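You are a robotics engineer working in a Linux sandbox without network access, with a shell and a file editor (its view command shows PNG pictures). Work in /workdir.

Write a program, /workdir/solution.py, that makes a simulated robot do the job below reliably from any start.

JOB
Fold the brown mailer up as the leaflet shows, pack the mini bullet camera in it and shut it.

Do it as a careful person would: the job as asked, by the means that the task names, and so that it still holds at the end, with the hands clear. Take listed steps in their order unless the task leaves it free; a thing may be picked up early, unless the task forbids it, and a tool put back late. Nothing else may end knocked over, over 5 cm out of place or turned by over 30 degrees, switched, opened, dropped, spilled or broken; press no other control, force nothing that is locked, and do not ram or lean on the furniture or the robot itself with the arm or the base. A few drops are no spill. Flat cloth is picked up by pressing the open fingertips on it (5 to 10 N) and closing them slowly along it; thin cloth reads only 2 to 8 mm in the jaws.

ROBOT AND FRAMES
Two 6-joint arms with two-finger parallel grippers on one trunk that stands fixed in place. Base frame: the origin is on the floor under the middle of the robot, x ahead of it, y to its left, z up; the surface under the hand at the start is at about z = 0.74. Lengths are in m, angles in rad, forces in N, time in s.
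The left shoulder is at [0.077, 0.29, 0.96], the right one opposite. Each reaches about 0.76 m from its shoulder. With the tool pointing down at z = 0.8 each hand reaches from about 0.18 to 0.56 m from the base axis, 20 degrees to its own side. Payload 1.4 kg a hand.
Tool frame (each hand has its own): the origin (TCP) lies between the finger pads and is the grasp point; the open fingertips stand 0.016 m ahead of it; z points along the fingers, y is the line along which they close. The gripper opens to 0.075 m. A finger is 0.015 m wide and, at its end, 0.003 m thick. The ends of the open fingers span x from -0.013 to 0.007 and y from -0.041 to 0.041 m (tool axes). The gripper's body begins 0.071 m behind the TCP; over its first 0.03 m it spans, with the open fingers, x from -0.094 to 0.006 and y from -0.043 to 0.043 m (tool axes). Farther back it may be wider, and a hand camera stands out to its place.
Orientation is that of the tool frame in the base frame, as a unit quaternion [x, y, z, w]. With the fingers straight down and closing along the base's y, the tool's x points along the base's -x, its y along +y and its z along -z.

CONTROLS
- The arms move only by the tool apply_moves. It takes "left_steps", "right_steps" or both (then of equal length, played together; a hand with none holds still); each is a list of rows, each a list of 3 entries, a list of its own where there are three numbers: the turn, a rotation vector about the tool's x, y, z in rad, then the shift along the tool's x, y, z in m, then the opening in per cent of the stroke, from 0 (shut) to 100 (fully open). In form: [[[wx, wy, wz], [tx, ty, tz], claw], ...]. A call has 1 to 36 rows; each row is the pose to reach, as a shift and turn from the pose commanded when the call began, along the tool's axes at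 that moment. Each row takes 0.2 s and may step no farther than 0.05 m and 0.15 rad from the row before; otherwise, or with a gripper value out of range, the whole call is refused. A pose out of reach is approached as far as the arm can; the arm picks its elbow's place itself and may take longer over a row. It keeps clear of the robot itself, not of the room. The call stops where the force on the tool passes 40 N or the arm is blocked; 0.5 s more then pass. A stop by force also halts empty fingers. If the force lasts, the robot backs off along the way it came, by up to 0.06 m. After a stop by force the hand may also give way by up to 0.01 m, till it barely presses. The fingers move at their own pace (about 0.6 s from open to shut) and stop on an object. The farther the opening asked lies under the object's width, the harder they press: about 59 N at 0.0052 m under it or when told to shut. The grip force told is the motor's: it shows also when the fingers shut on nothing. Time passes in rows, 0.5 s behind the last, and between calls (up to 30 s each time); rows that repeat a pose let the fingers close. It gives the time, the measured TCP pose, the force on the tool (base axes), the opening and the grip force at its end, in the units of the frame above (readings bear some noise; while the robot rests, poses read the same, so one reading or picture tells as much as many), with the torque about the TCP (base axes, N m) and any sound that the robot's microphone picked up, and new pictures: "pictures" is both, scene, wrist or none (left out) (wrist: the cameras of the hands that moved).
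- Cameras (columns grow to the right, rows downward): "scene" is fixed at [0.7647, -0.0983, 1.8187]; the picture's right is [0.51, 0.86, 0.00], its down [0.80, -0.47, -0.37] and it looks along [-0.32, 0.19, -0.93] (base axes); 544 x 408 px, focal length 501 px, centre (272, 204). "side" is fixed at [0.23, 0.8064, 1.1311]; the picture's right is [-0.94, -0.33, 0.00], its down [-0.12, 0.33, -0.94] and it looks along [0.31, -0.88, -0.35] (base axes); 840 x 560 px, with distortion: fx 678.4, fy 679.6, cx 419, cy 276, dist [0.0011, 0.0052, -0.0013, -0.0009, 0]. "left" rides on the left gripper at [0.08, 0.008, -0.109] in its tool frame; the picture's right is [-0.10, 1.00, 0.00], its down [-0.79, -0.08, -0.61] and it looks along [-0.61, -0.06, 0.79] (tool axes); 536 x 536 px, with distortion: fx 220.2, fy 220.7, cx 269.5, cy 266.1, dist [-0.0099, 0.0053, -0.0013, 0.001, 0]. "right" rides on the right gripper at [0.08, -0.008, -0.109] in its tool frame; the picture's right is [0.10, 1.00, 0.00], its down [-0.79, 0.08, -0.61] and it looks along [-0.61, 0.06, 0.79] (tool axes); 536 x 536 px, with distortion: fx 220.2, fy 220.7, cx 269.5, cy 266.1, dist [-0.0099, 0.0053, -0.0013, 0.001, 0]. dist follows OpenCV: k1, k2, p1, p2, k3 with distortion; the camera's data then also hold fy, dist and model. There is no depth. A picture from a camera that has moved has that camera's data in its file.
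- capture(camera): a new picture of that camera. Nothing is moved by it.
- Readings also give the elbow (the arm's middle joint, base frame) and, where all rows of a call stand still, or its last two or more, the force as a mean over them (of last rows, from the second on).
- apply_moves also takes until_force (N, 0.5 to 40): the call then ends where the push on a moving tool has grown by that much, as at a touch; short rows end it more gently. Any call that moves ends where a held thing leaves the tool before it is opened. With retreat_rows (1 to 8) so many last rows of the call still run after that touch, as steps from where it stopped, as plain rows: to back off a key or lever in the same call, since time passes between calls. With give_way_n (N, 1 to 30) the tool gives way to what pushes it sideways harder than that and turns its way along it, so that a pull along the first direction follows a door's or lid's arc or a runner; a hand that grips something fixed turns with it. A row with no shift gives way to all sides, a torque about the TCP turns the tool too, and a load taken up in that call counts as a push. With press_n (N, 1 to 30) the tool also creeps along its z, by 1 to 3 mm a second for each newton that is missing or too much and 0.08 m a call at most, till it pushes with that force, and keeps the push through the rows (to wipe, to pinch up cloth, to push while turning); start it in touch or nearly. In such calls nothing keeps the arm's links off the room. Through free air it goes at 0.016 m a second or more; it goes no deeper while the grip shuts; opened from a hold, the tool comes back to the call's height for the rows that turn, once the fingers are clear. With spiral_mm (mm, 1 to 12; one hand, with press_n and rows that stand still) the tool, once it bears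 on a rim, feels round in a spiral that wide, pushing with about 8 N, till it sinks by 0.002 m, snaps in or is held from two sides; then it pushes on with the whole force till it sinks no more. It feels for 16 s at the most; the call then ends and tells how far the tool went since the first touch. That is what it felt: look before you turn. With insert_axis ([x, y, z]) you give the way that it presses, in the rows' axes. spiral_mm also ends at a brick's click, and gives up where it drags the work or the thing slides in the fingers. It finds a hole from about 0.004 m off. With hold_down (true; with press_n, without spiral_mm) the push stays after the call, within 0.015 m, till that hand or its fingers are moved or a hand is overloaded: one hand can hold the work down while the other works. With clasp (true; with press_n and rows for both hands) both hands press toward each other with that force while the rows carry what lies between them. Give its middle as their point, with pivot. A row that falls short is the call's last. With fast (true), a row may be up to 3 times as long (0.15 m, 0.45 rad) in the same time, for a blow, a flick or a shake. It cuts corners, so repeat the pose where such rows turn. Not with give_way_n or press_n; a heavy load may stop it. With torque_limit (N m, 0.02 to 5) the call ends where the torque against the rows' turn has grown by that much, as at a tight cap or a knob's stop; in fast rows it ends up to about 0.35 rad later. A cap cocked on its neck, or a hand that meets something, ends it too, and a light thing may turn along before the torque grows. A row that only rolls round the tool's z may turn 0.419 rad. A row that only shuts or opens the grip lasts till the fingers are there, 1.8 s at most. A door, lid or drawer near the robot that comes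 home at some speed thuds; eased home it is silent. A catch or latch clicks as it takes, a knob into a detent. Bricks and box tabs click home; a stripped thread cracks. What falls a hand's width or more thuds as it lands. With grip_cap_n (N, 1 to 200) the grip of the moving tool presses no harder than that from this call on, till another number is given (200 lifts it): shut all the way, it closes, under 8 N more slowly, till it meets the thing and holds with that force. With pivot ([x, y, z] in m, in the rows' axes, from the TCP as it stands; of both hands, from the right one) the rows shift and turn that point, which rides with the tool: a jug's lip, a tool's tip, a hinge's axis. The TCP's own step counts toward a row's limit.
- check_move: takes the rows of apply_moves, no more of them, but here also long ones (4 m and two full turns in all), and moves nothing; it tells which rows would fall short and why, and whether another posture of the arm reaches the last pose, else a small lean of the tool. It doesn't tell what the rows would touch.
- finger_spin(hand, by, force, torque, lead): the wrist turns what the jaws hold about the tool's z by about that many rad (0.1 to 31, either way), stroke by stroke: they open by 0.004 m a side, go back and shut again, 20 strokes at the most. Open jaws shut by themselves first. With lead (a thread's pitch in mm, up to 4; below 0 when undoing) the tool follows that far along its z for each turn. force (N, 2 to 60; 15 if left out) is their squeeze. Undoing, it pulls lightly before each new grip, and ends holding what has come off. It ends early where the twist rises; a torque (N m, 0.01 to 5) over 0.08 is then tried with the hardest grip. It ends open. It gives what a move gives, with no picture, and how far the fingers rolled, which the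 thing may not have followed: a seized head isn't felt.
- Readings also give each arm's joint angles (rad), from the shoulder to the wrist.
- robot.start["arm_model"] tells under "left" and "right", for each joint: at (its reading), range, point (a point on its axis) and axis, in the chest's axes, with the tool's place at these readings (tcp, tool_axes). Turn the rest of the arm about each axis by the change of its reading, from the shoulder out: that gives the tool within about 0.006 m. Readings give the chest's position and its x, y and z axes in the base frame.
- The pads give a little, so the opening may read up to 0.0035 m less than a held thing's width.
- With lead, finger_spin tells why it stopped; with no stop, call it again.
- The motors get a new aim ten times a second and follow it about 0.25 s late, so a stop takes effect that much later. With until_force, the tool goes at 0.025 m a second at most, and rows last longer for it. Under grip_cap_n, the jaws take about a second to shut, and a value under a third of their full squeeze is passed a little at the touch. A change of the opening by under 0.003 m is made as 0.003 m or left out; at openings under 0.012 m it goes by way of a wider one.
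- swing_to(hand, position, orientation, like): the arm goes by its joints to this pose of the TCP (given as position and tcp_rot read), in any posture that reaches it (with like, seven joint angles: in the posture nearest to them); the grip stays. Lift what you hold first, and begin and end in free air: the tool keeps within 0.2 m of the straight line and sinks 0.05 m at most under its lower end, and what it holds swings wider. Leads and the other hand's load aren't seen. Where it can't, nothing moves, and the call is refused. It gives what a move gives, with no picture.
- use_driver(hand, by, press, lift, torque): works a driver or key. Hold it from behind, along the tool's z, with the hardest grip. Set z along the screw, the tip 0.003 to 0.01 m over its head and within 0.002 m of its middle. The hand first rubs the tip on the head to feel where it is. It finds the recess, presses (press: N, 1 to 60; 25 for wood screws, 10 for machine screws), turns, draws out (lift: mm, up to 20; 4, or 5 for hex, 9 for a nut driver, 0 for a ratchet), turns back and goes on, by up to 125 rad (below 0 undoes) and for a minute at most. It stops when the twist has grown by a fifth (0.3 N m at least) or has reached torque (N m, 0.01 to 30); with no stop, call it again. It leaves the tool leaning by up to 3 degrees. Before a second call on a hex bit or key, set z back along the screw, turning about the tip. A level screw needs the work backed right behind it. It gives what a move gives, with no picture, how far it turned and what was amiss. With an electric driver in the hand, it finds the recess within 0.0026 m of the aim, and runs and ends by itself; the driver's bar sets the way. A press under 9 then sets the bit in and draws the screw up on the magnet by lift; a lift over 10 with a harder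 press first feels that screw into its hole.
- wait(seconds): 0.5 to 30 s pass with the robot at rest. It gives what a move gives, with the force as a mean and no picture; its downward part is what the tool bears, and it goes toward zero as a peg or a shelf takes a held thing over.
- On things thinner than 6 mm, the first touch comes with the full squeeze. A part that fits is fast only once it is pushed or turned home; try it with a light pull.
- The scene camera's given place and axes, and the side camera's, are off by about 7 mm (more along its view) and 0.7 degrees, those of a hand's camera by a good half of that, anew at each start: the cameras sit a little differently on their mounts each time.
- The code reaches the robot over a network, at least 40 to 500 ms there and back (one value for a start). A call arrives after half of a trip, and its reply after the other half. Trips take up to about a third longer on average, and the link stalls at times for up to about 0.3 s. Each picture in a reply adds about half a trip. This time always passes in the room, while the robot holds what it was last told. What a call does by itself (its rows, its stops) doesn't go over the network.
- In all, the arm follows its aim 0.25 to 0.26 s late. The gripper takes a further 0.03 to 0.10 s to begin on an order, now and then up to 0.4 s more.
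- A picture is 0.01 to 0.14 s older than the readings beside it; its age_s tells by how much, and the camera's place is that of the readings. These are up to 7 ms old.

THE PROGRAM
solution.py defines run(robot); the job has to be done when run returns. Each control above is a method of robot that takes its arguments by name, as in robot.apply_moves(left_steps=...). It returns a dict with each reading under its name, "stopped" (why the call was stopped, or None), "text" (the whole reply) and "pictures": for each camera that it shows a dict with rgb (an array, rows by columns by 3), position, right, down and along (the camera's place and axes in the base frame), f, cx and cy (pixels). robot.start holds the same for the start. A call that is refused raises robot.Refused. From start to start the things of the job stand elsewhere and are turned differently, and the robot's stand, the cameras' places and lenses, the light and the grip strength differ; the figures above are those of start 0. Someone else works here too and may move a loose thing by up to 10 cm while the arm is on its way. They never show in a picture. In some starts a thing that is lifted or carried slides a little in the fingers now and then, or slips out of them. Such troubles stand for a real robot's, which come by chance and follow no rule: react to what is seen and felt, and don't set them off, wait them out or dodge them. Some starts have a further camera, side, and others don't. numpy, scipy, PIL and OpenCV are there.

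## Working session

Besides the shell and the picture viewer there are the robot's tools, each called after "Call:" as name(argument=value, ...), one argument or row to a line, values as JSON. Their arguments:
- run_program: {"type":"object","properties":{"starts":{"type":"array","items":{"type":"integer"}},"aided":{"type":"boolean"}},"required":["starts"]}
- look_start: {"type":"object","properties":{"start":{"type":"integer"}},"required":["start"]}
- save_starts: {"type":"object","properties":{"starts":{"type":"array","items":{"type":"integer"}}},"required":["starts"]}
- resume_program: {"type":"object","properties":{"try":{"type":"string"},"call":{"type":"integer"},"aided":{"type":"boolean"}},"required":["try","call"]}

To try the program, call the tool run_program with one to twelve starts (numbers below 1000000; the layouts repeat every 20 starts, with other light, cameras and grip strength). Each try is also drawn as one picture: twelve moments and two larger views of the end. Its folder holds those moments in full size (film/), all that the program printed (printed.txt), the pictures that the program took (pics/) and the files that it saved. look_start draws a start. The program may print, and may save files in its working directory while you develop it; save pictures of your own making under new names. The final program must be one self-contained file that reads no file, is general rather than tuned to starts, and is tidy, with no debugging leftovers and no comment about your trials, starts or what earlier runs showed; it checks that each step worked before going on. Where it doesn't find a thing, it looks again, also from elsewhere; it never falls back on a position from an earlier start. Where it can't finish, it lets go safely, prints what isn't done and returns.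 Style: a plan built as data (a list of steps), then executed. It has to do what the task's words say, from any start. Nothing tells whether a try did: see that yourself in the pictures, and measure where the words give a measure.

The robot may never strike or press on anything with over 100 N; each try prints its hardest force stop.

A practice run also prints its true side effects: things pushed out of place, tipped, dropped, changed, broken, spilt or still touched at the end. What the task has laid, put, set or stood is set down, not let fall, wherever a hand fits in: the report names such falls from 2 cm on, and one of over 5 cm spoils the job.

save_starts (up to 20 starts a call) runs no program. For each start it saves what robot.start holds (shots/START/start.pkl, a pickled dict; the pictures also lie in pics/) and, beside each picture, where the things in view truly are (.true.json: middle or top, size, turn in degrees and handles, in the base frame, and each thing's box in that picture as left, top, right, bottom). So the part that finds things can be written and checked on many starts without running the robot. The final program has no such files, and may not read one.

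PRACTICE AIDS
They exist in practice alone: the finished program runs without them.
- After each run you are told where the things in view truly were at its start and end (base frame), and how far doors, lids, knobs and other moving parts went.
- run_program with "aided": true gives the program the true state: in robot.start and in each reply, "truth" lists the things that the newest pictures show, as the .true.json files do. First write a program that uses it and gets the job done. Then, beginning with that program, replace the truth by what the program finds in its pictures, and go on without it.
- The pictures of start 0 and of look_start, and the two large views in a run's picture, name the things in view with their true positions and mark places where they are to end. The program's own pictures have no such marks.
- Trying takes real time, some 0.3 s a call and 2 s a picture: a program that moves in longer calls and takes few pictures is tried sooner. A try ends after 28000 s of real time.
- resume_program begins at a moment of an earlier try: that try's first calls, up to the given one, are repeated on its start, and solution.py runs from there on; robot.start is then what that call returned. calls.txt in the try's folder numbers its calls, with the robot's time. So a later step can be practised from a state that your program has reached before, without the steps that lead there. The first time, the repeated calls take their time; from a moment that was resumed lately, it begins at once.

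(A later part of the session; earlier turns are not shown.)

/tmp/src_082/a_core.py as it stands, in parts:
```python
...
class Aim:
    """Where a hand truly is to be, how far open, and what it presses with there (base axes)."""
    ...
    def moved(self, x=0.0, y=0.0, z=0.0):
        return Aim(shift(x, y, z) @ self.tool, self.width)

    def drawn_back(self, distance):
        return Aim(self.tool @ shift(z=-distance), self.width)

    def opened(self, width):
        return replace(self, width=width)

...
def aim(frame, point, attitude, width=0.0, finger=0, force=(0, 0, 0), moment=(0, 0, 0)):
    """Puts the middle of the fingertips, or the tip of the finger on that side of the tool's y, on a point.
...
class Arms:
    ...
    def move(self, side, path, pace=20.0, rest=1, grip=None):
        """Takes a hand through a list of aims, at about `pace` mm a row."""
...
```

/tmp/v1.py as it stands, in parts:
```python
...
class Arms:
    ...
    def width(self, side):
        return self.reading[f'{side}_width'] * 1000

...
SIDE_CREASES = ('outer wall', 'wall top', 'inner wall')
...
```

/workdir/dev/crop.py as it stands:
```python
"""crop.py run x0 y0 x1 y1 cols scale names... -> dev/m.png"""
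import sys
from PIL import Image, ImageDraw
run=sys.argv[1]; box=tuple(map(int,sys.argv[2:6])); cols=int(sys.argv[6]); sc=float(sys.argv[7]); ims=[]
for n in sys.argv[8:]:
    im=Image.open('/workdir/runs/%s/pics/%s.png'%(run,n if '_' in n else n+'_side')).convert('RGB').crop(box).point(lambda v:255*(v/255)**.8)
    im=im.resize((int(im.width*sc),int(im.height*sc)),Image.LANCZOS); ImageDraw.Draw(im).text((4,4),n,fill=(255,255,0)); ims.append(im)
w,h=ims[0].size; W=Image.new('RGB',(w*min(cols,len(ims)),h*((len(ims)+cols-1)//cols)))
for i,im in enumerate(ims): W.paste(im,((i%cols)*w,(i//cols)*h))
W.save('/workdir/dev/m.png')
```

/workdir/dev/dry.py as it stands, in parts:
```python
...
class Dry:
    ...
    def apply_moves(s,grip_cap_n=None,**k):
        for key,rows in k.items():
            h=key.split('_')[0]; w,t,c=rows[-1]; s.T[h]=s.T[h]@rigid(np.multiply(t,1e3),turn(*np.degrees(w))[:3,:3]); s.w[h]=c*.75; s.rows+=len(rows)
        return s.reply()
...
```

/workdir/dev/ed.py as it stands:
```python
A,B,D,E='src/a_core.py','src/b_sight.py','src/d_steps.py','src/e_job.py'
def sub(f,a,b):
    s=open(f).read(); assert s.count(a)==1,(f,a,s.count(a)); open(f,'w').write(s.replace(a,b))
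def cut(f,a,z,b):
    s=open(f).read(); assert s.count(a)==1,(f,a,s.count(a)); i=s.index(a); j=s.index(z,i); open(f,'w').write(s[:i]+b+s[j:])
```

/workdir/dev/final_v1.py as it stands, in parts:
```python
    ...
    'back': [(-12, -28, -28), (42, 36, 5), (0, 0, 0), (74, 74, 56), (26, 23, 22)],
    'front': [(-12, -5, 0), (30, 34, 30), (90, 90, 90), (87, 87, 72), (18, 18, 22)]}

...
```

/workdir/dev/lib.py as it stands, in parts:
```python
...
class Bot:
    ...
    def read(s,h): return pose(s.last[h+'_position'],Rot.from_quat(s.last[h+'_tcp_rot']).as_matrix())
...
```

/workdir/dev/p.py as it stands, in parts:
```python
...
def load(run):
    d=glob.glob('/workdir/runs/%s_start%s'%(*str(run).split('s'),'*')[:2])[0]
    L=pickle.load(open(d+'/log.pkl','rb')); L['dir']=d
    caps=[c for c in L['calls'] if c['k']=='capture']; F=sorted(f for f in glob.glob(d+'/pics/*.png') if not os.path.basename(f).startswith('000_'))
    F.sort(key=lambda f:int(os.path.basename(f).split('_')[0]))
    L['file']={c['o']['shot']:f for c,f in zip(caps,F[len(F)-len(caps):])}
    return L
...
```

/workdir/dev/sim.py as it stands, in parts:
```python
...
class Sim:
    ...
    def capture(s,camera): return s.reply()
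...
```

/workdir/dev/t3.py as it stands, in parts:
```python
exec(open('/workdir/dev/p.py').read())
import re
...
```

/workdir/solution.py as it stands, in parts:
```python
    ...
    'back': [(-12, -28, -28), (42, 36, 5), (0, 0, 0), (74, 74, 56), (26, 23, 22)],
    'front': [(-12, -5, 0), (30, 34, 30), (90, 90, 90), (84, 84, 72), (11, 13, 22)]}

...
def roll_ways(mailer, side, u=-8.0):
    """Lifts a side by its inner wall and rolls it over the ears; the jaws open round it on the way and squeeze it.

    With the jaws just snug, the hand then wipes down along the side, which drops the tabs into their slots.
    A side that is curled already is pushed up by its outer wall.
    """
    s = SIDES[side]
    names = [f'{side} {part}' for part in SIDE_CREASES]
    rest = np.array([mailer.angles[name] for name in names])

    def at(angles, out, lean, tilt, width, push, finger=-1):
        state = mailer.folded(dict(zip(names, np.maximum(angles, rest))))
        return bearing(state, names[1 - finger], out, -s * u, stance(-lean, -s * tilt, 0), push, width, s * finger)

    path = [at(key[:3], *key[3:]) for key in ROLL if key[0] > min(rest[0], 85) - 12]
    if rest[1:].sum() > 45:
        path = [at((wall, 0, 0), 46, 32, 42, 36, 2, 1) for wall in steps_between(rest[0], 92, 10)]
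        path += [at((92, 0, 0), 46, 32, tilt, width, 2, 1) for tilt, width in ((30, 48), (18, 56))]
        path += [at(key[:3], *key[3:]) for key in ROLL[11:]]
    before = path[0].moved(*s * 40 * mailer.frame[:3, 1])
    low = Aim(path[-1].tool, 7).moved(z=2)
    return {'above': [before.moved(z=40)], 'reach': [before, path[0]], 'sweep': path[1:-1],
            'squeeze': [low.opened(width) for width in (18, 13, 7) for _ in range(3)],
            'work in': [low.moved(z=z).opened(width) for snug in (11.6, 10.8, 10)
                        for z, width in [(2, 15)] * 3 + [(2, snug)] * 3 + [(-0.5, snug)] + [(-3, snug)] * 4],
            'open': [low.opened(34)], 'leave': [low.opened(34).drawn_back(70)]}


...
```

View /workdir/dev/m.png

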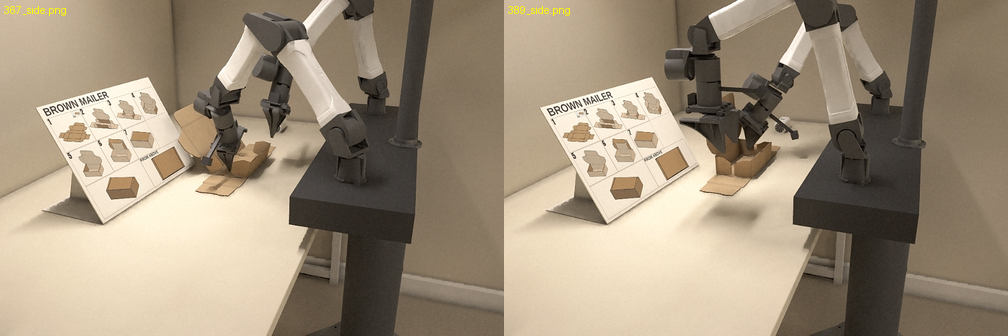

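```bash
cd /workdir && python3 dev/crop.py 095_start113 280 150 500 350 4 1.6 389 393 400 410 416 428 434 445 450 460 476 491
```

```text
(no output)
```

View /workdir/dev/m.png

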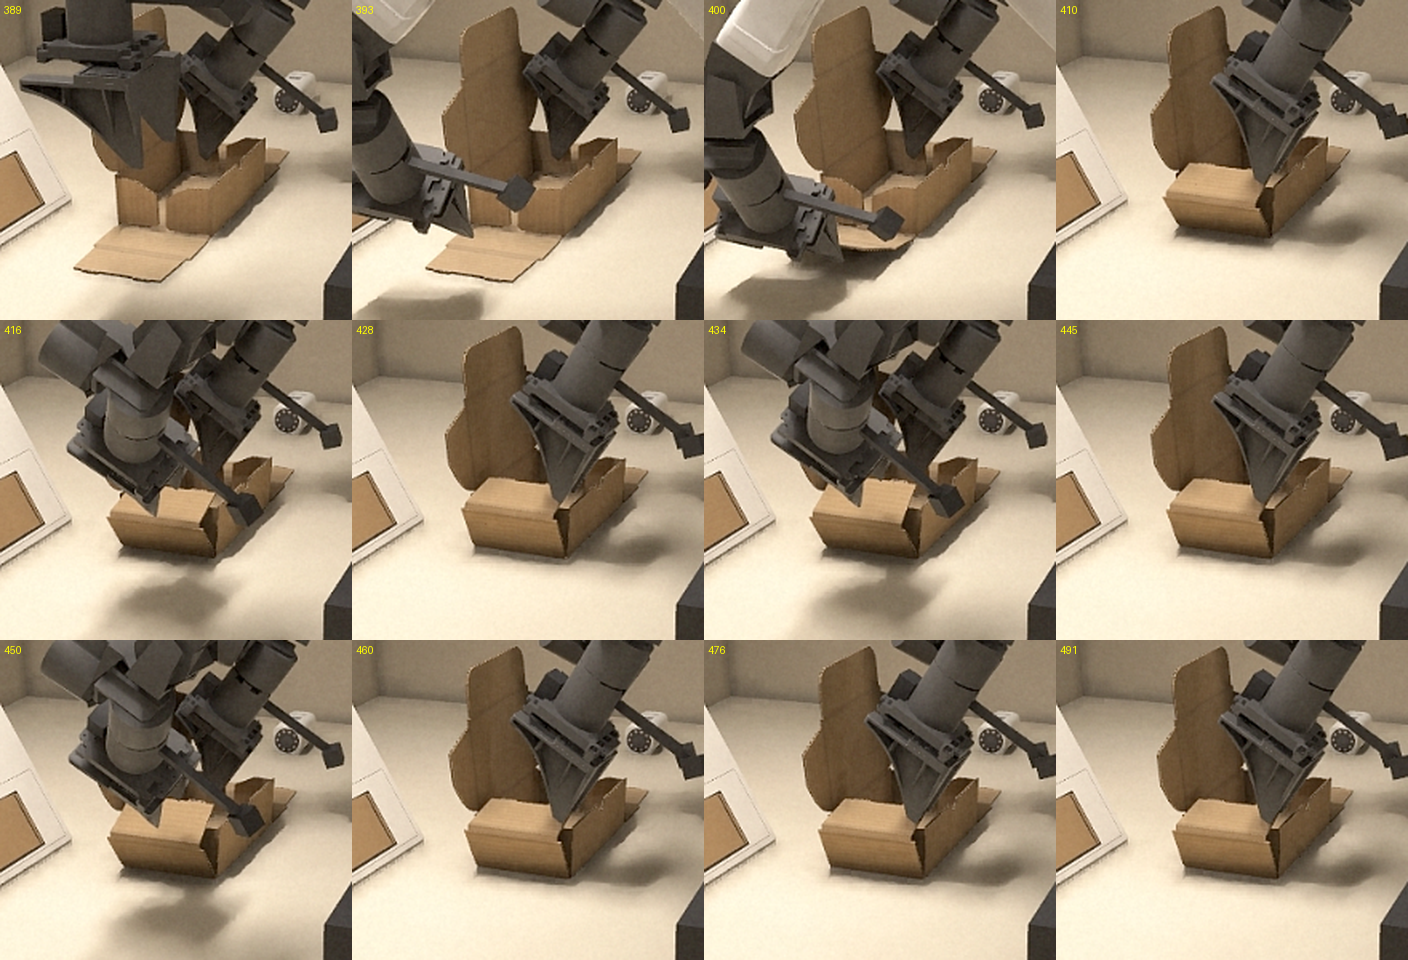

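```bash
cd /workdir && cat dev/build.py && cat dev/devjob.py
```

```text
"""build.py ["key=value, ..."] [state.pkl] [experiment.py]: makes a dev solution.py;  build.py final: the tidy one"""
import sys,glob,py_compile,pickle
src='\n\n'.join(open(f).read() for f in sorted(glob.glob('/workdir/src/*.py')))
if sys.argv[1:]!=['final']:
    st=[open(a,'rb').read() for a in sys.argv[2:] if a.endswith('.pkl')]; st=st[0] if st else None
    if st: print('resume at call',pickle.loads(st)['n'])
    src+='\n\n'+open('/workdir/dev/devjob.py').read()+'\nOPT.update(dict(%s))\nSTATE=%r\n'%(sys.argv[1] if len(sys.argv)>1 else '',st)
    src+=''.join(open(a).read() for a in sys.argv[2:] if a.endswith('.py'))
open('/workdir/solution.py','w').write(src)
py_compile.compile('/workdir/solution.py',doraise=True)
# ================================================================ development wrapper
import pickle,time,traceback,sys
OPT=dict(oracle=False,first=0,last=99,peek=(),split=99,cams=('side',),noside=False)
def short(n): return ''.join(w[0] for w in n.split())
def fmt(v,d=0): return ' '.join('%.*f'%(d,x) for x in np.ravel(v)).replace('-0 ','0 ')
def why(side,ways,around=None):
    around=around or Obstacles(FURNITURE); o=[]
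    for k,p in ways.items():
        Q=np.array([sum(motor_joints(side,g)) for g in p]); M=np.minimum(Q-LOWER,UPPER-Q); i,j=np.unravel_index(M.argmin(),M.shape)
        o.append('%s[%d] j%d%s %.2f r%.0f'%(k,i,j+1,'+' if UPPER[j]-Q[i,j]<Q[i,j]-LOWER[j] else '-',M[i,j],around.room(side,p)))
    return ' | '.join(o)
class Dev:
    out=None
    def __init__(s,r): s.r=r; s.n=0; s.log=[]; s.looks=[]; s.start=r.start; s.Refused=r.Refused; s.truth={}; s.item=None; s.step=-1; s.take(r.start); s.shots=0
    def say(s,*a): print(*a,file=s.out,flush=True)
    def take(s,o):
        for t in o.get('truth',[]):
            n=t['name'].replace('brown mailer ','')
            if n=='brown mailer': s.truth['mailer']=np.array([t['centre'][0]*1e3,t['centre'][1]*1e3,(t['yaw']+270)%360-180]); s.z=t['centre'][2]*1e3
            elif 'now' in t: s.truth[n]=np.array([t['now']]); s.fresh.add(n)
            elif 'camera' in n: s.item=t
    fresh=set(); z=741
    def __getattr__(s,k):
        f=getattr(s.r,k)
        def g(**a):
            s.n+=1; o=f(**a)
            if o.get('pictures') or k=='capture': s.take(o); s.shots+=1
            o2={x:y for x,y in o.items() if x!='pictures'}; o2['shot']=s.shots; o2['pictures']={n:{x:y for x,y in p.items() if x!='rgb'} for n,p in o.get('pictures',{}).items()}
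            s.last=o2; s.log.append(dict(n=s.n,k=k,a=a,o=o2,step=s.step))
            for l in o['text'].split('\n'):
                if any(w in l for w in('click','thud','crack','sound','HIT')): s.say('   heard #%d:'%s.n,l[:100])
            if o.get('stopped'): s.say('   stop #%d:'%s.n,o['stopped'][:100])
            return o
        return g
    def state(s): return ' '.join('%s=%.0f'%(short(n),s.truth[n][0]) for n in CREASES if n in s.truth and abs(s.truth[n][0]-s.shown.get(n,0))>1.5 and not s.shown.update({n:s.truth[n][0]}))+' @'+fmt(s.truth.get('mailer',[]))+(' z%.0f'%s.z if s.z>742.5 else '')
    shown={}
def plain(x):
    if isinstance(x,Aim): return ('Aim',vars(x))
    if isinstance(x,(Arm,Belief)): return (type(x).__name__,plain(vars(x)))
    if isinstance(x,dict): return {k:plain(v) for k,v in x.items()}
    if isinstance(x,list): return [plain(v) for v in x]
    if isinstance(x,tuple) and len(x)==2 and callable(x[1]): return ('hold',(x[0],x[1].__name__))
    return x
def unplain(x):
    if isinstance(x,tuple) and x and isinstance(x[0],str):
        if x[0]=='Aim': return Aim(**x[1])
        if x[0]=='hold': return (x[1][0],globals()[x[1][1]])
        if x[0] in('Arm','Belief'): c=globals()[x[0]]; o=c.__new__(c); vars(o).update(unplain(x[1])); return o
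    if isinstance(x,dict): return {k:unplain(v) for k,v in x.items()}
    if isinstance(x,list): return [unplain(v) for v in x]
    return x
def instrument(job,D):
    E,A=job.eyes,job.arms; look,take,move,item=E.look,E.take,A.move,E.item
    def take2(names):
        D.fresh=set(); D.taken={}
        for n in names:
            v=take([n]); D.taken[n]=(v[0] if v else None,{**{k:x for k,x in A.reading.items() if k not in('truth','text')},**D.last})
        E.views={n:v for n,(v,_) in D.taken.items() if v}; return list(E.views.values())
    def look2(names,slid,bent,*a):
        before=plain(E.belief); t=time.process_time(); ok=True
        try: look(names,slid,bent,*a)
        except Trouble:
            ok=False
            if not OPT['oracle']: raise
        finally:
            b=E.belief; T=D.truth; err={n:b[n][0]-T[n][0] for n in CREASES if n in T and n in D.fresh}; bad={n:e for n,e in err.items() if abs(e)>3}
            D.looks.append(dict(step=D.step,n=D.n,before=before,after=plain(b),slid=slid,bent=bent,truth=dict(T),fresh=set(D.fresh),item=D.item,readings={n:r for n,(v,r) in D.taken.items()}))
            D.say('  L%d #%d %s q%.2f %.0fs |'%(len(D.looks)-1,D.n,''.join(n[0] for n in names),agreement(b,list(E.views.values()))[1] if E.views else 1,time.process_time()-t),D.state() if T else ' '.join('%s=%.0f'%(short(n),b[n][0]) for n in CREASES if abs(b[n][0])>3)+' @'+fmt(b['mailer']),
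                  ('| d '+fmt(b['mailer']-T['mailer'])+' '+' '.join('%s%+.0f'%(short(n),e) for n,e in bad.items())) if T else '','' if ok else 'UNCLEAR')
            if OPT['oracle']:
                for n,e in bad.items():
                    if abs(e)>5: E.belief=E.belief.changed(n,T[n]); E.belief.loosen(n,2)
                if np.abs(b['mailer']-T['mailer']).max()>22: E.belief=E.belief.changed('mailer',T['mailer']); D.say('   POSE FIXED')
    def item2(*a):
        F=item(*a); t=D.item
        D.looks.append(dict(step=D.step,n=D.n,after=plain(E.belief),item=t,args=a,readings={n:r for n,(v,r) in D.taken.items()}))
        D.say('  I%d item'%(len(D.looks)-1),None if F is None else fmt([*F[:2,3],heading(F)]),'true',t and fmt([*np.multiply(t['centre'],1e3),t['yaw']])); return F
    def move2(side,path,*a,**k):
        if D.step in OPT['peek'] and len(path)>OPT['split']:
            n=OPT['split']
            for i in range(0,len(path),n): move2(side,path[i:i+n],*a,**{**k,**({'rest':0} if i+n<len(path) else {})})
            return
        move(side,path,*a,**k)
        if D.step in OPT['peek'] and k.get('pace')!=45:
            for c in OPT['cams']: D.capture(camera=side if c=='hand' else c)
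            I=inverse(job.mailer.frame); T=I@A.tool(side); C=I@A.arm[side].aim.tool; r=A.reading
            D.say('    #%d %s'%(D.n,side[0]),'tip',fmt(place(T,TIP)),'err',fmt(place(T,TIP)-place(C,TIP)),'F',fmt(I[:3,:3]@r.get(side+'_mean force',r[side+'_contact_force'])),'w%.0f g%.0f |'%(A.width(side),r[side+'_grip_force']),D.state())
    E.take,E.look,E.item,A.move=take2,look2,item2,move2
    rec=job.recover
    def rec2():
        D.say('   RECOVER #%d'%D.n,repr(sys.exc_info()[1])[9:150]); rec()
    job.recover=rec2
    def wrap(i,step):
        def done(j):
            if D.step!=i and D.out:
                pickle.dump(plain(dict(n=D.n,step=i,truth=D.truth,belief=E.belief,fixed=E.fixed,arm=A.arm,job={k:v for k,v in vars(j).items() if k not in('arms','eyes') and not callable(v)})),open('state_%d_%d.pkl'%(i,D.n),'wb'))
            if D.step!=i: D.say('S%d #%d %s'%(i,D.n,step.goal))
            D.step=i; return step.done(j)
        def act(j,h):
            try: step.act(j,h)
            except Exception as e:
                if i==0: D.say('   TROUBLE #%d'%D.n,repr(e)[:200])
                raise
        return replace(step,done=done,act=act)
    return [wrap(i,s) for i,s in enumerate(PLAN)]
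def run(robot):
    D=Dev(robot); D.out=open('dev.txt','w'); job=Job(D); first=OPT['first']
    if OPT['noside'] is True or OPT['noside']=='half' and robot.start['pictures']['scene']['rgb'].sum()%2: job.eyes.fixed=['scene']; D.say('NOSIDE')
    if STATE:
        st=unplain(pickle.loads(STATE)); D.n=st['n']; D.truth=st['truth']; job.eyes.belief=st['belief']; job.eyes.fixed=st['fixed']; job.arms.arm=st['arm']; vars(job).update(st['job']); first=OPT['first'] or st['step']
    plan=instrument(job,D); plan=[s if i>=first else replace(s,done=lambda j,s=s:D.step<0 or s.done(j)) for i,s in enumerate(plan)][:OPT['last']+1]
    try:
        left=execute(job,plan)
        if 'experiment' in globals(): experiment(job,D)
        D.say('END',[s.goal for s in left][:1]); print('left',[s.goal for s in left][:1]); job.back_off()
    except Exception: D.say(traceback.format_exc()[-900:]); print('exception at step',D.step)
    finally: pickle.dump(dict(calls=D.log,looks=D.looks),open('log.pkl','wb'))
def mark(j,D,i=99):
    pickle.dump(plain(dict(n=D.n,step=i,truth=D.truth,belief=j.eyes.belief,fixed=j.eyes.fixed,arm=j.arms.arm,job={k:v for k,v in vars(j).items() if k not in('arms','eyes') and not callable(v)})),open('state_%d_%d.pkl'%(i,D.n),'wb')); D.say('MARK',D.n)
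def tell(job,D,side,tag,cam='side'):
    D.capture(camera=side if cam=='hand' else cam); A=job.arms; I=inverse(job.mailer.frame); T=I@A.tool(side); C=I@A.arm[side].aim.tool; r=A.reading
    D.say('    #%d %s'%(D.n,tag),'tip',fmt(place(T,TIP)),'err',fmt(place(T,TIP)-place(C,TIP)),'F',fmt(I[:3,:3]@r[side+'_contact_force']),'w%.1f g%.0f |'%(A.width(side),r[side+'_grip_force']),fmt([D.truth[f'{side} {n}'] for n in SIDE_CREASES],1),D.state())
```

```bash
cd /workdir
cat > dev/probe1.py <<'E'
import numpy as np
from scipy.spatial.transform import Rotation
def run(robot):
    T={}
    def tell(tag,r):
        for c in ('side','scene'):
            o=robot.capture(camera=c)
            for t in o.get('truth',[]):
                n=t['name'].replace('brown mailer ','')
                if n=='brown mailer': T['m']=np.round([t['centre'][0]*1e3,t['centre'][1]*1e3,t['centre'][2]*1e3,(t['yaw']+270)%360-180],1)
                elif 'now' in t: T[''.join(w[0] for w in n.split())]=t['now']
        print(tag,'w%.1f g%.0f'%(r['left_width']*1e3,r['left_grip_force']),np.round(np.array(r['left_position'])*1e3,1),r['left_contact_force'],T['m'],{k:T.get(k) for k in ('low','lwt','liw','fw','bw','lfe','lbe')})
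    r=robot.start; tell('start',r); robot.capture(camera='left'); robot.capture(camera='right')
    R=Rotation.from_quat(r['left_tcp_rot']).as_matrix(); z0=0
    def go(z,w,n):
        nonlocal z0
        d=(R.T@[0,0,(z-z0)/1e3]).tolist(); z0=z
        r=robot.apply_moves(left_steps=[[[0,0,0],d,w/.75]]*n,grip_cap_n=200); tell('z%g w%g %s'%(z,w,'click'*r['text'].count('click')),r)
    for snug in (11.6,10.8,10):
        go(4,15,3); go(4,snug,3); go(-5,snug,5)
    go(-5,34,3)
E
cp dev/probe1.py solution.py
```

```text
(no output)
```

Call:
resume_program(
  try="095_start113",
  call=380,
  aided=true,
)

```text
start 113: the program ran to its end; ended at 553 s after 34 calls; force stops 1, the hardest at 40 N; side effects: mailer is still touched; mailer right back ear is still touched; picture: runs/099_start113/film.png
truly, at the start (base frame, m): brown mailer middle [0.249, 0.291, 0.741], turned -107.0 degrees; mini bullet camera middle [0.435, -0.058, 0.761], turned -66.0 degrees; brown mailer inside top [0.253, 0.29, 0.743], turned -107.0 degrees; brown mailer left outer wall middle [0.285, 0.408, 0.741], turned to -0.0 degrees (shut 90.0, open 0.0); brown mailer left wall top middle [0.295, 0.439, 0.741], turned to 0.0 degrees (shut 90.0, open 0.0); brown mailer left inner wall middle [0.304, 0.47, 0.741], turned to 0.0 degrees (shut 90.0, open 0.0); brown mailer left front ear middle [0.205, 0.424, 0.741], turned to -0.0 degrees (shut 90.0, open 0.0); brown mailer left back ear middle [0.361, 0.376, 0.741], turned to 0.0 degrees (shut 90.0, open 0.0); brown mailer front wall middle [0.17, 0.316, 0.741], turned to 0.0 degrees (shut 90.0, open 0.0); brown mailer back wall middle [0.329, 0.267, 0.741], turned to -0.0 degrees (shut 90.0, open 0.0); brown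 mailer left lid wing middle [0.437, 0.341, 0.741], turned to 0.0 degrees (shut 90.0, open 0.0); brown mailer lid middle [0.406, 0.243, 0.741], turned to -0.0 degrees (shut 90.0, open 0.0); brown mailer right outer wall middle [0.213, 0.174, 0.741], turned to -0.0 degrees (shut 90.0, open 0.0); brown mailer right front ear middle [0.137, 0.207, 0.741], turned to -0.0 degrees (shut 90.0, open 0.0); brown mailer right back ear middle [0.293, 0.159, 0.741], turned to 0.0 degrees (shut 90.0, open 0.0); brown mailer right wall top middle [0.203, 0.143, 0.741], turned to 0.0 degrees (shut 90.0, open 0.0)
truly, at the end (base frame, m): brown mailer middle [0.424, 0.019, 0.742], turned -91.0 degrees; mini bullet camera middle [0.427, -0.397, 0.761], turned -178.0 degrees; brown mailer inside top [0.428, 0.019, 0.744], turned -91.0 degrees; brown mailer left front ear middle [0.394, 0.11, 0.771], turned to 89.5 degrees (shut 90.0, open 0.0); brown mailer right back ear middle [0.454, -0.073, 0.772], turned to 85.9 degrees (shut 90.0, open 0.0); brown mailer left outer wall middle [0.426, 0.112, 0.771], turned to 89.7 degrees (shut 90.0, open 0.0); brown mailer left inner wall middle [0.426, 0.105, 0.773], turned to 105.1 degrees (shut 90.0, open 0.0); brown mailer left wall top middle [0.426, 0.109, 0.801], turned to 74.0 degrees (shut 90.0, open 0.0); brown mailer right front ear middle [0.39, -0.073, 0.772], turned to 84.2 degrees (shut 90.0, open 0.0); brown mailer right outer wall middle [0.422, -0.104, 0.744], turned to 0.6 degrees (shut 90.0, open 0.0); brown mailer left back ear middle [0.458, 0.108, 0.77], turned to 89.5 degrees (shut 90.0, open 0.0); brown mailer right wall top middle [0.421, -0.136, 0.744], turned to -0.0 degrees (shut 90.0, open 0.0); brown mailer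 right lid wing middle [0.482, -0.085, 0.854], turned to -0.0 degrees (shut 90.0, open 0.0); brown mailer front wall middle [0.369, 0.02, 0.771], turned to 86.3 degrees (shut 90.0, open 0.0); brown mailer right inner wall middle [0.42, -0.168, 0.745], turned to 0.0 degrees (shut 90.0, open 0.0); brown mailer back wall middle [0.48, 0.018, 0.771], turned to 87.4 degrees (shut 90.0, open 0.0)
truly, parts that move: brown mailer left outer wall turns from 90 (shut) to 0 (open) degrees: -0 at the start, -1.4 to 90.4 on the way, 89.7 at the end; brown mailer left wall top turns from 90 (shut) to 0 (open) degrees: 0 at the start, 0 to 97.8 on the way, 74 at the end; brown mailer left inner wall turns from 90 (shut) to 0 (open) degrees: 0 at the start, 0 to 111.5 on the way, 105.1 at the end; brown mailer left front ear turns from 90 (shut) to 0 (open) degrees: -0 at the start, -40.2 to 158.1 on the way, 89.5 at the end; brown mailer left back ear turns from 90 (shut) to 0 (open) degrees: 0 at the start, 0 to 158.6 on the way, 89.5 at the end; brown mailer front wall turns from 90 (shut) to 0 (open) degrees: 0 at the start, 0 to 149.9 on the way, 86.3 at the end; brown mailer back wall turns from 90 (shut) to 0 (open) degrees: -0 at the start, -0 to 130 on the way, 87.4 at the end; brown mailer left lid wing turns from 90 (shut) to 0 (open) degrees: 0 at the start, -14.6 to 0.1 on the way, -0.8 at the end
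start w9.0 g18 [407.8 109.9 767.2] [-2.4, 1.8, 5.4] [421.  19. 741.  -1.] {'low': 90.3, 'lwt': 69.9, 'liw': 110.1, 'fw': 86.6, 'bw': 86.6, 'lfe': 89.8, 'lbe': 89.8}
z4 w15  w14.8 g0 [407.4 109.7 767.3] [-0.4, 1.0, 1.6] [421.  19. 742.  -1.] {'low': 89.8, 'lwt': 69.5, 'liw': 109.0, 'fw': 86.6, 'bw': 86.7, 'lfe': 89.5, 'lbe': 89.5}
z4 w11.6  w11.9 g0 [407.3 109.5 767.3] [-0.4, 1.2, 0.8] [421.  19. 741.  -1.] {'low': 89.8, 'lwt': 69.5, 'liw': 109.0, 'fw': 86.6, 'bw': 86.7, 'lfe': 89.5, 'lbe': 89.5}
z-5 w11.6  w11.9 g0 [405.5 109.2 759.2] [-1.0, 0.8, 0.6] [421.  19. 741.  -1.] {'low': 89.8, 'lwt': 69.5, 'liw': 108.8, 'fw': 86.6, 'bw': 86.7, 'lfe': 89.5, 'lbe': 89.5}
z4 w15  w15.0 g1 [405.5 108.1 759.4] [1.8, -0.8, -1.1] [421.  19. 742.  -1.] {'low': 89.5, 'lwt': 70.6, 'liw': 104.1, 'fw': 86.6, 'bw': 86.7, 'lfe': 89.4, 'lbe': 89.4}
z4 w10.8  w12.9 g3 [407.  109.3 760.1] [-0.4, 2.2, -0.7] [425.  19. 743.   0.] {'low': 90.4, 'lwt': 69.3, 'liw': 110.7, 'fw': 86.4, 'bw': 86.7, 'lfe': 89.9, 'lbe': 89.9}
z-5 w10.8  w9.1 g10 [408.9 109.4 758.6] [-0.2, -0.2, 3.9] [424.  18. 742.  -1.] {'low': 90.3, 'lwt': 68.5, 'liw': 111.5, 'fw': 86.4, 'bw': 87.5, 'lfe': 89.8, 'lbe': 89.8}
z4 w15  w14.7 g0 [408.7 109.3 758.9] [0.4, 0.3, 0.2] [424.  19. 742.  -1.] {'low': 89.7, 'lwt': 69.7, 'liw': 106.8, 'fw': 86.4, 'bw': 87.4, 'lfe': 89.5, 'lbe': 89.5}
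z4 w10  w9.8 g2 [408.3 110.3 758.8] [0.7, 0.2, -0.2] [424.  19. 742.  -1.] {'low': 90.2, 'lwt': 72.5, 'liw': 107.5, 'fw': 86.3, 'bw': 87.3, 'lfe': 89.7, 'lbe': 89.7}
z-5 w10  w9.8 g1 [408.6 110.5 758.3] [-0.9, 2.2, 4.6] [424.  19. 742.  -1.] {'low': 89.9, 'lwt': 73.7, 'liw': 106.4, 'fw': 86.3, 'bw': 87.4, 'lfe': 89.5, 'lbe': 89.5}
z-5 w34  w33.7 g0 [409.2 113.2 759.2] [0.4, 0.2, 0.1] [424.  19. 742.  -1.] {'low': 89.7, 'lwt': 74.0, 'liw': 105.1, 'fw': 86.3, 'bw': 87.4, 'lfe': 89.5, 'lbe': 89.5}
```

```bash
cd /workdir
python3 - <<'E'
s=open('/workdir/dev/probe1.py').read()
s=s[:s.index('    for snug')]+"    go(0,16,3); go(0,34,3); go(0,34,5)\n"
open('/workdir/solution.py','w').write(s)
E
```

```text
(no output)
```

Call:
resume_program(
  try="095_start113",
  call=381,
  aided=true,
)

```text
start 113: the program ran to its end; ended at 549 s after 13 calls; force stops 0; side effects: mailer right back ear is still touched; mailer left inner is still touched; mailer right dust is still touched; picture: runs/100_start113/film.png
truly, at the start (base frame, m): brown mailer middle [0.249, 0.291, 0.741], turned -107.0 degrees; mini bullet camera middle [0.435, -0.058, 0.761], turned -66.0 degrees; brown mailer inside top [0.253, 0.29, 0.743], turned -107.0 degrees; brown mailer left outer wall middle [0.285, 0.408, 0.741], turned to -0.0 degrees (shut 90.0, open 0.0); brown mailer left wall top middle [0.295, 0.439, 0.741], turned to 0.0 degrees (shut 90.0, open 0.0); brown mailer left inner wall middle [0.304, 0.47, 0.741], turned to 0.0 degrees (shut 90.0, open 0.0); brown mailer left front ear middle [0.205, 0.424, 0.741], turned to -0.0 degrees (shut 90.0, open 0.0); brown mailer left back ear middle [0.361, 0.376, 0.741], turned to 0.0 degrees (shut 90.0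, open 0.0); brown mailer front wall middle [0.17, 0.316, 0.741], turned to 0.0 degrees (shut 90.0, open 0.0); brown mailer back wall middle [0.329, 0.267, 0.741], turned to -0.0 degrees (shut 90.0, open 0.0); brown mailer left lid wing middle [0.437, 0.341, 0.741], turned to 0.0 degrees (shut 90.0, open 0.0); brown mailer lid middle [0.406, 0.243, 0.741], turned to -0.0 degrees (shut 90.0, open 0.0); brown mailer right outer wall middle [0.213, 0.174, 0.741], turned to -0.0 degrees (shut 90.0, open 0.0); brown mailer right front ear middle [0.137, 0.207, 0.741], turned to -0.0 degrees (shut 90.0, open 0.0); brown mailer right back ear middle [0.293, 0.159, 0.741], turned to 0.0 degrees (shut 90.0, open 0.0); brown mailer right wall top middle [0.203, 0.143, 0.741], turned to 0.0 degrees (shut 90.0, open 0.0)
truly, at the end (base frame, m): brown mailer middle [0.421, 0.019, 0.741], turned -91.0 degrees; mini bullet camera middle [0.427, -0.397, 0.761], turned -178.0 degrees; brown mailer inside top [0.425, 0.018, 0.743], turned -91.0 degrees; brown mailer left front ear middle [0.391, 0.109, 0.771], turned to 89.3 degrees (shut 90.0, open 0.0); brown mailer right back ear middle [0.451, -0.074, 0.77], turned to 84.7 degrees (shut 90.0, open 0.0); brown mailer left outer wall middle [0.423, 0.112, 0.771], turned to 88.8 degrees (shut 90.0, open 0.0); brown mailer left inner wall middle [0.423, 0.099, 0.774], turned to 96.5 degrees (shut 90.0, open 0.0); brown mailer left wall top middle [0.423, 0.11, 0.801], turned to 69.4 degrees (shut 90.0, open 0.0); brown mailer right front ear middle [0.387, -0.073, 0.771], turned to 84.2 degrees (shut 90.0, open 0.0); brown mailer right outer wall middle [0.418, -0.104, 0.742], turned to 0.7 degrees (shut 90.0, open 0.0); brown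 mailer right wall top middle [0.418, -0.136, 0.742], turned to -0.0 degrees (shut 90.0, open 0.0); brown mailer right lid wing middle [0.48, -0.086, 0.852], turned to -0.0 degrees (shut 90.0, open 0.0); brown mailer front wall middle [0.365, 0.02, 0.77], turned to 86.4 degrees (shut 90.0, open 0.0); brown mailer right inner wall middle [0.417, -0.168, 0.743], turned to 0.0 degrees (shut 90.0, open 0.0); brown mailer back wall middle [0.477, 0.017, 0.771], turned to 86.8 degrees (shut 90.0, open 0.0); brown mailer left lid wing middle [0.485, 0.12, 0.852], turned to -0.8 degrees (shut 90.0, open 0.0)
truly, parts that move: brown mailer left outer wall turns from 90 (shut) to 0 (open) degrees: -0 at the start, -0 to 90.4 on the way, 88.8 at the end; brown mailer left wall top turns from 90 (shut) to 0 (open) degrees: 0 at the start, 0 to 69.9 on the way, 69.4 at the end; brown mailer left inner wall turns from 90 (shut) to 0 (open) degrees: 0 at the start, 0 to 110.1 on the way, 96.5 at the end; brown mailer left front ear turns from 90 (shut) to 0 (open) degrees: -0 at the start, -0 to 89.9 on the way, 89.3 at the end; brown mailer left back ear turns from 90 (shut) to 0 (open) degrees: 0 at the start, 0 to 89.9 on the way, 89.3 at the end; brown mailer front wall turns from 90 (shut) to 0 (open) degrees: 0 at the start, 0 to 86.6 on the way, 86.4 at the end; brown mailer back wall turns from 90 (shut) to 0 (open) degrees: -0 at the start, -0 to 86.8 on the way, 86.8 at the end; brown mailer left lid wing turns from 90 (shut) to 0 (open) degrees: 0 at the start, -0.8 to 0 on the way, -0.8 at the end
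start w10.4 g4 [404.3 109.2 762.1] [-1.1, 1.2, 4.5] [421.  19. 741.  -1.] {'low': 90.4, 'lwt': 68.6, 'liw': 110.1, 'fw': 86.4, 'bw': 86.7, 'lfe': 89.9, 'lbe': 89.9}
z0 w16  w16.2 g0 [404.5 109.3 762.4] [0.4, 0.1, 1.0] [421.  19. 741.  -1.] {'low': 89.6, 'lwt': 69.8, 'liw': 105.9, 'fw': 86.4, 'bw': 86.7, 'lfe': 89.5, 'lbe': 89.5}
z0 w34  w34.3 g0 [404.6 109.4 762.4] [0.0, -0.9, 0.7] [421.  19. 741.  -1.] {'low': 88.8, 'lwt': 69.4, 'liw': 96.7, 'fw': 86.4, 'bw': 86.8, 'lfe': 89.3, 'lbe': 89.3}
z0 w34  w34.3 g0 [404.7 109.3 762.5] [0.0, -0.6, -0.3] [421.  19. 741.  -1.] {'low': 88.8, 'lwt': 69.4, 'liw': 96.5, 'fw': 86.4, 'bw': 86.8, 'lfe': 89.3, 'lbe': 89.3}
```

```bash
cd /workdir
cat dev/p.py | head -30; cat > dev/t4.py <<'E'
"""roll statistics: squeezed width, width after work-in, outcome"""
exec(open('/workdir/dev/p.py').read())
import glob,os
for d in sorted(glob.glob('/workdir/runs/0[89]*')):
    if not os.path.exists(d+'/log.pkl') or int(os.path.basename(d)[:3])<80: continue
    L=pickle.load(open(d+'/log.pkl','rb')); out=[]
    C=L['calls']
    for i,c in enumerate(C):
        if c['k']!='apply_moves': continue
        h='left' if 'left_steps' in c['a'] else 'right'; w=[r[2]*.75 for r in c['a'][h+'_steps']]
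        if len(w)>30 and abs(w[-1]-10)<.01 and abs(w[0]-15)<.01:
            p=C[i-1]['o']; o=c['o']; lk=[l for l in L['looks'] if l['n']>c['n'] and 'truth' in l][:1]
            T=lk[0]['truth'] if lk else {}
            a=[T.get(f'{h} {n}',[np.nan])[0] for n in SIDE_CREASES]
            out.append('%s %.1f/%.0f>%.1f/%.0f %s%s'%(h[0],p[h+'_width']*1e3,p[h+'_grip_force'],o[h+'_width']*1e3,o[h+'_grip_force'],'%.0f'%a[1] if a[0]>82 else 'FAIL','c'*o['text'].count('click')))
    if out: print(os.path.basename(d).replace('_start','s'),' | '.join(out))
E
python3 dev/t4.py
```

```text
"""Perception dev helpers."""
exec(open('/workdir/dev/h.py').read())
import json
def truth_belief(things,b=None):
    b=b or Belief()
    for t in things:
        n=t['name'].replace('brown mailer ','')
        if n=='brown mailer': b=b.changed('mailer',[t['centre'][0]*1e3,t['centre'][1]*1e3,t['yaw']+90])
        elif 'now' in t: b=b.changed(n,t['now'])
    return b
def draw(view,b,size=420,half=None):
    p=view.reading['pictures'][view.name]; K=np.vstack([np.c_[np.diag(view.focal),view.centre],(0,0,1)])
    im=cv2.undistort(p['rgb'],K,np.array(p.get('dist',np.zeros(5)),float))[...,::-1]; im=(255*(im/255.)**.8).astype('u1'); im[view.blind>0]=im[view.blind>0]*.6+(70,0,0)
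    e,m=view.marks(b); px=view.project(view.frame(b),b.mailer.corners()); H,W=im.shape[:2]; lo=np.clip(px.min(0)-15,0,[W,H]); hi=np.clip(px.max(0)+15,0,[W,H]); c=(lo+hi)/2; z=size/max((hi-lo).max(),60)
    im=cv2.warpAffine(im,np.array([[z,0,size/2-c[0]*z],[0,z,size/2-c[1]*z]]),(size,size),flags=cv2.INTER_CUBIC)
    for q,o,k in zip((e.pixels-c)*z+size/2,e.outer,m): cv2.circle(im,tuple(np.round(q*16).astype(int)),16,((0,200,0) if o else (255,255,0)) if k>0 else ((0,0,255) if o else (255,0,255)),-1,cv2.LINE_AA,4)
    return im
def sheet(O,cols=4):
    O=O+[O[0]*0]*(-len(O)%min(cols,len(O))); cv2.imwrite('/workdir/dev/m.png',np.vstack([np.hstack(O[i:i+cols]) for i in range(0,len(O),cols)]))
def load(run):
    d=glob.glob('/workdir/runs/%s_start%s'%(*str(run).split('s'),'*')[:2])[0]
    L=pickle.load(open(d+'/log.pkl','rb')); L['dir']=d
    caps=[c for c in L['calls'] if c['k']=='capture']; F=sorted(f for f in glob.glob(d+'/pics/*.png') if not os.path.basename(f).startswith('000_'))
    F.sort(key=lambda f:int(os.path.basename(f).split('_')[0]))
    L['file']={c['o']['shot']:f for c,f in zip(caps,F[len(F)-len(caps):])}
    return L
def views_of(L,i):
    O=[]
    for n,r in L['looks'][i]['readings'].items():
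        f=L['file'][r['shot']]; assert f.endswith(n+'.png'),(f,n)
080s33 l 9.0/34>13.5/0 75 | r 9.0/22>10.2/2 79
080s41 l 9.2/17>9.9/2 FAIL | l 9.2/20>9.6/2 FAIL | l 8.9/18>10.2/1 FAIL | l 8.9/15>9.6/3 FAIL
080s44 l 9.0/15>9.5/3 73 | r 8.7/31>10.0/1 78
080s47 l 8.8/22>9.9/2 73 | r 8.8/18>10.8/2 FAIL | r 8.8/17>9.7/1 76
082s41 l 8.9/22>10.2/1 78 | r 8.9/22>10.6/1 78
082s47 l 8.8/18>12.3/0 77 | r 9.0/14>10.3/1 78
082s55 l 8.6/35>10.1/1 79 | r 8.6/36>10.9/3 75
082s58 l 8.9/33>10.0/1 76 | r 8.9/30>12.9/0 77
087s63 l 8.8/22>10.7/2 78 | r 8.6/36>10.4/3 70
087s65 l 9.2/16>10.0/3 81cc | r 9.0/15>10.0/2 78
087s66 l 8.8/33>9.8/3 78 | r 8.8/28>9.8/1 76
087s68 l 9.0/22>13.6/1 78 | r 9.0/16>9.3/4 FAIL | r 8.7/32>9.6/1 76
087s69 l 9.1/19>13.7/1 75 | r 8.9/23>9.8/0 81cc
087s70 l 8.6/32>9.8/2 78 | r 8.8/28>10.1/0 80cc
091s62 l 8.9/36>11.5/4 74 | r 8.6/29>10.8/4 76
091s71 l 8.8/37>10.1/2 80cc | r 8.6/35>10.6/3 69 | r 8.6/36>9.7/1 78
091s72 l 8.5/33>12.4/0 74 | r 8.5/35>9.7/1 78
091s73 l 9.0/17>10.6/2 75 | r 9.1/11>9.9/2 78
091s74 l 8.9/31>10.0/1 80cc | r 8.7/33>10.0/1 77
091s76 l 8.9/26>12.7/0 73 | r 8.6/35>10.1/1 77
091s77 l 8.8/35>10.0/2 81 | r 8.8/16>12.4/0 FAIL | r 8.4/33>9.6/1 76
091s79 l 8.6/34>9.0/18 FAIL | l 8.6/38>10.1/2 77 | r 8.6/36>10.3/2 75
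091s80 l 8.9/21>10.2/1 78 | r 8.9/26>9.7/0 77
092s81 l 9.0/17>9.9/3 77 | r 9.1/14>10.2/1 81cc
092s83 l 8.8/34>10.0/1 79 | r 8.7/36>10.2/3 74
092s84 l 8.6/31>10.1/2 76 | r 8.6/31>12.2/0 77
092s85 l 8.8/32>13.2/0 74 | r 8.8/31>10.1/2 81
092s87 l 8.6/36>10.1/1 80cc | r 8.6/39>10.4/4 FAIL | r 8.6/39>9.7/1 77
092s89 l 9.0/19>10.6/2 FAIL | l 9.1/11>9.7/2 76 | r 9.0/12>10.5/3 FAIL | r 8.8/22>10.1/0 78
092s95 l 8.8/28>10.0/2 77 | r 8.6/35>14.2/0 77
092s98 l 8.8/27>10.1/2 79 | r 9.1/15>10.1/2 80cc
096s101 l 8.8/32>12.6/0 74 | r 9.2/12>9.9/1 78
096s111 l 8.7/37>9.9/2 82 | r 8.7/34>10.3/1 78
096s113 l 8.7/34>10.2/2 80cc | r 8.5/33>10.1/1 74
```

```bash
cd /workdir && python3 - <<'E'
exec(open('/workdir/dev/ed.py').read())
sub(D,"(84, 84, 72), (11, 13, 22)","(87, 87, 72), (18, 18, 22)")
sub(D,"for snug in (11.6, 10.8, 10)","for snug in (11, 10.4, 10, 9.6, 9.2, 9.6)")
E
cat > dev/probe2.py <<'E'
def run(robot):
    T={}; A=Arms(robot); A.arm['right'].aim=replace(A.arm['right'].aim,width=0)
    def tell(tag):
        r=A.reading; o=robot.capture(camera='side')
        for t in o.get('truth',[]):
            n=t['name'].replace('brown mailer ','')
            if 'now' in t: T[''.join(w[0] for w in n.split())]=t['now']
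        print(tag,'w%.1f g%.0f'%(r['left_width']*1e3,r['left_grip_force']),np.round(np.array(r['left_position'])*1e3,1),[T.get(k) for k in ('low','lwt','liw')],A.clicks)
    low=Aim(A.arm['left'].aim.tool,7)
    for snug in (11,10.4,10,9.6,9.2,9.6):
        A.move('left',[low.moved(z=z).opened(width) for z, width in [(2, 15)] * 3 + [(2, snug)] * 3 + [(-0.5, snug)] + [(-3, snug)] * 4],pace=10,rest=0); tell(snug)
    A.move('left',[low.opened(34)],rest=2); tell('open'); A.move('left',[low.opened(34).drawn_back(70)]); tell('left')
E
cat src/a_core.py dev/probe2.py > solution.py
```

```text
(no output)
```

Call:
resume_program(
  try="095_start113",
  call=380,
  aided=true,
)

```text
start 113: the program ran to its end; ended at 564 s after 17 calls; force stops 0; side effects: mailer right back ear is still touched; picture: runs/101_start113/film.png
truly, at the start (base frame, m): brown mailer middle [0.249, 0.291, 0.741], turned -107.0 degrees; mini bullet camera middle [0.435, -0.058, 0.761], turned -66.0 degrees; brown mailer inside top [0.253, 0.29, 0.743], turned -107.0 degrees; brown mailer left outer wall middle [0.285, 0.408, 0.741], turned to -0.0 degrees (shut 90.0, open 0.0); brown mailer left wall top middle [0.295, 0.439, 0.741], turned to 0.0 degrees (shut 90.0, open 0.0); brown mailer left inner wall middle [0.304, 0.47, 0.741], turned to 0.0 degrees (shut 90.0, open 0.0); brown mailer left front ear middle [0.205, 0.424, 0.741], turned to -0.0 degrees (shut 90.0, open 0.0); brown mailer left back ear middle [0.361, 0.376, 0.741], turned to 0.0 degrees (shut 90.0, open 0.0); brown mailer front wall middle [0.17, 0.316, 0.741], turned to 0.0 degrees (shut 90.0, open 0.0); brown mailer back wall middle [0.329, 0.267, 0.741], turned to -0.0 degrees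 (shut 90.0, open 0.0); brown mailer left lid wing middle [0.437, 0.341, 0.741], turned to 0.0 degrees (shut 90.0, open 0.0); brown mailer lid middle [0.406, 0.243, 0.741], turned to -0.0 degrees (shut 90.0, open 0.0); brown mailer right outer wall middle [0.213, 0.174, 0.741], turned to -0.0 degrees (shut 90.0, open 0.0); brown mailer right front ear middle [0.137, 0.207, 0.741], turned to -0.0 degrees (shut 90.0, open 0.0); brown mailer right back ear middle [0.293, 0.159, 0.741], turned to 0.0 degrees (shut 90.0, open 0.0); brown mailer right wall top middle [0.203, 0.143, 0.741], turned to 0.0 degrees (shut 90.0, open 0.0)
truly, at the end (base frame, m): brown mailer middle [0.423, 0.022, 0.742], turned -92.0 degrees; mini bullet camera middle [0.427, -0.397, 0.761], turned -178.0 degrees; brown mailer inside top [0.427, 0.022, 0.743], turned -92.0 degrees; brown mailer right back ear middle [0.452, -0.071, 0.771], turned to 84.5 degrees (shut 90.0, open 0.0); brown mailer right front ear middle [0.388, -0.069, 0.771], turned to 84.2 degrees (shut 90.0, open 0.0); brown mailer right outer wall middle [0.419, -0.1, 0.742], turned to 0.7 degrees (shut 90.0, open 0.0); brown mailer left front ear middle [0.395, 0.113, 0.771], turned to 89.5 degrees (shut 90.0, open 0.0); brown mailer left wall top middle [0.427, 0.112, 0.8], turned to 77.5 degrees (shut 90.0, open 0.0); brown mailer right wall top middle [0.418, -0.133, 0.743], turned to -0.0 degrees (shut 90.0, open 0.0); brown mailer left inner wall middle [0.427, 0.108, 0.773], turned to 101.7 degrees (shut 90.0, open 0.0); brown mailer left outer wall middle [0.427, 0.116, 0.771], turned to 89.6 degrees (shut 90.0, open 0.0); brown mailer right lid wing middle [0.481, -0.083, 0.853], turned to -0.6 degrees (shut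 90.0, open 0.0); brown mailer front wall middle [0.368, 0.024, 0.77], turned to 86.5 degrees (shut 90.0, open 0.0); brown mailer right inner wall middle [0.417, -0.164, 0.743], turned to 0.0 degrees (shut 90.0, open 0.0); brown mailer back wall middle [0.479, 0.02, 0.771], turned to 86.9 degrees (shut 90.0, open 0.0); brown mailer left back ear middle [0.459, 0.111, 0.77], turned to 89.5 degrees (shut 90.0, open 0.0)
truly, parts that move: brown mailer left outer wall turns from 90 (shut) to 0 (open) degrees: -0 at the start, -0 to 90.4 on the way, 89.6 at the end; brown mailer left wall top turns from 90 (shut) to 0 (open) degrees: 0 at the start, 0 to 78 on the way, 77.5 at the end; brown mailer left inner wall turns from 90 (shut) to 0 (open) degrees: 0 at the start, 0 to 110.1 on the way, 101.7 at the end; brown mailer left front ear turns from 90 (shut) to 0 (open) degrees: -0 at the start, -0 to 90 on the way, 89.5 at the end; brown mailer left back ear turns from 90 (shut) to 0 (open) degrees: 0 at the start, 0 to 90 on the way, 89.5 at the end; brown mailer front wall turns from 90 (shut) to 0 (open) degrees: 0 at the start, 0 to 86.6 on the way, 86.5 at the end; brown mailer back wall turns from 90 (shut) to 0 (open) degrees: -0 at the start, -0 to 87.2 on the way, 86.9 at the end; brown mailer left lid wing turns from 90 (shut) to 0 (open) degrees: 0 at the start, 0 to 0 on the way, 0 at the end
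11 w11.2 g2 [406.6 109.3 761.5] [89.9, 69.4, 109.1] 0
10.4 w10.8 g4 [404.7 109.5 761. ] [90.4, 68.6, 109.9] 0
10 w9.8 g2 [405.5 111.1 760.1] [89.9, 71.7, 108.4] 0
9.6 w9.9 g1 [405.1 112.2 763.6] [89.8, 75.0, 105.2] 0
9.2 w12.7 g1 [404.6 113.7 762.3] [89.6, 77.1, 102.0] 0
9.6 w9.7 g3 [403.7 113.8 762.3] [90.3, 78.0, 102.3] 0
open w33.6 g0 [403.6 113.3 763.3] [89.6, 77.5, 101.7] 0
left w33.6 g0 [369.6 107.8 825.2] [89.6, 77.5, 101.7] 0
```

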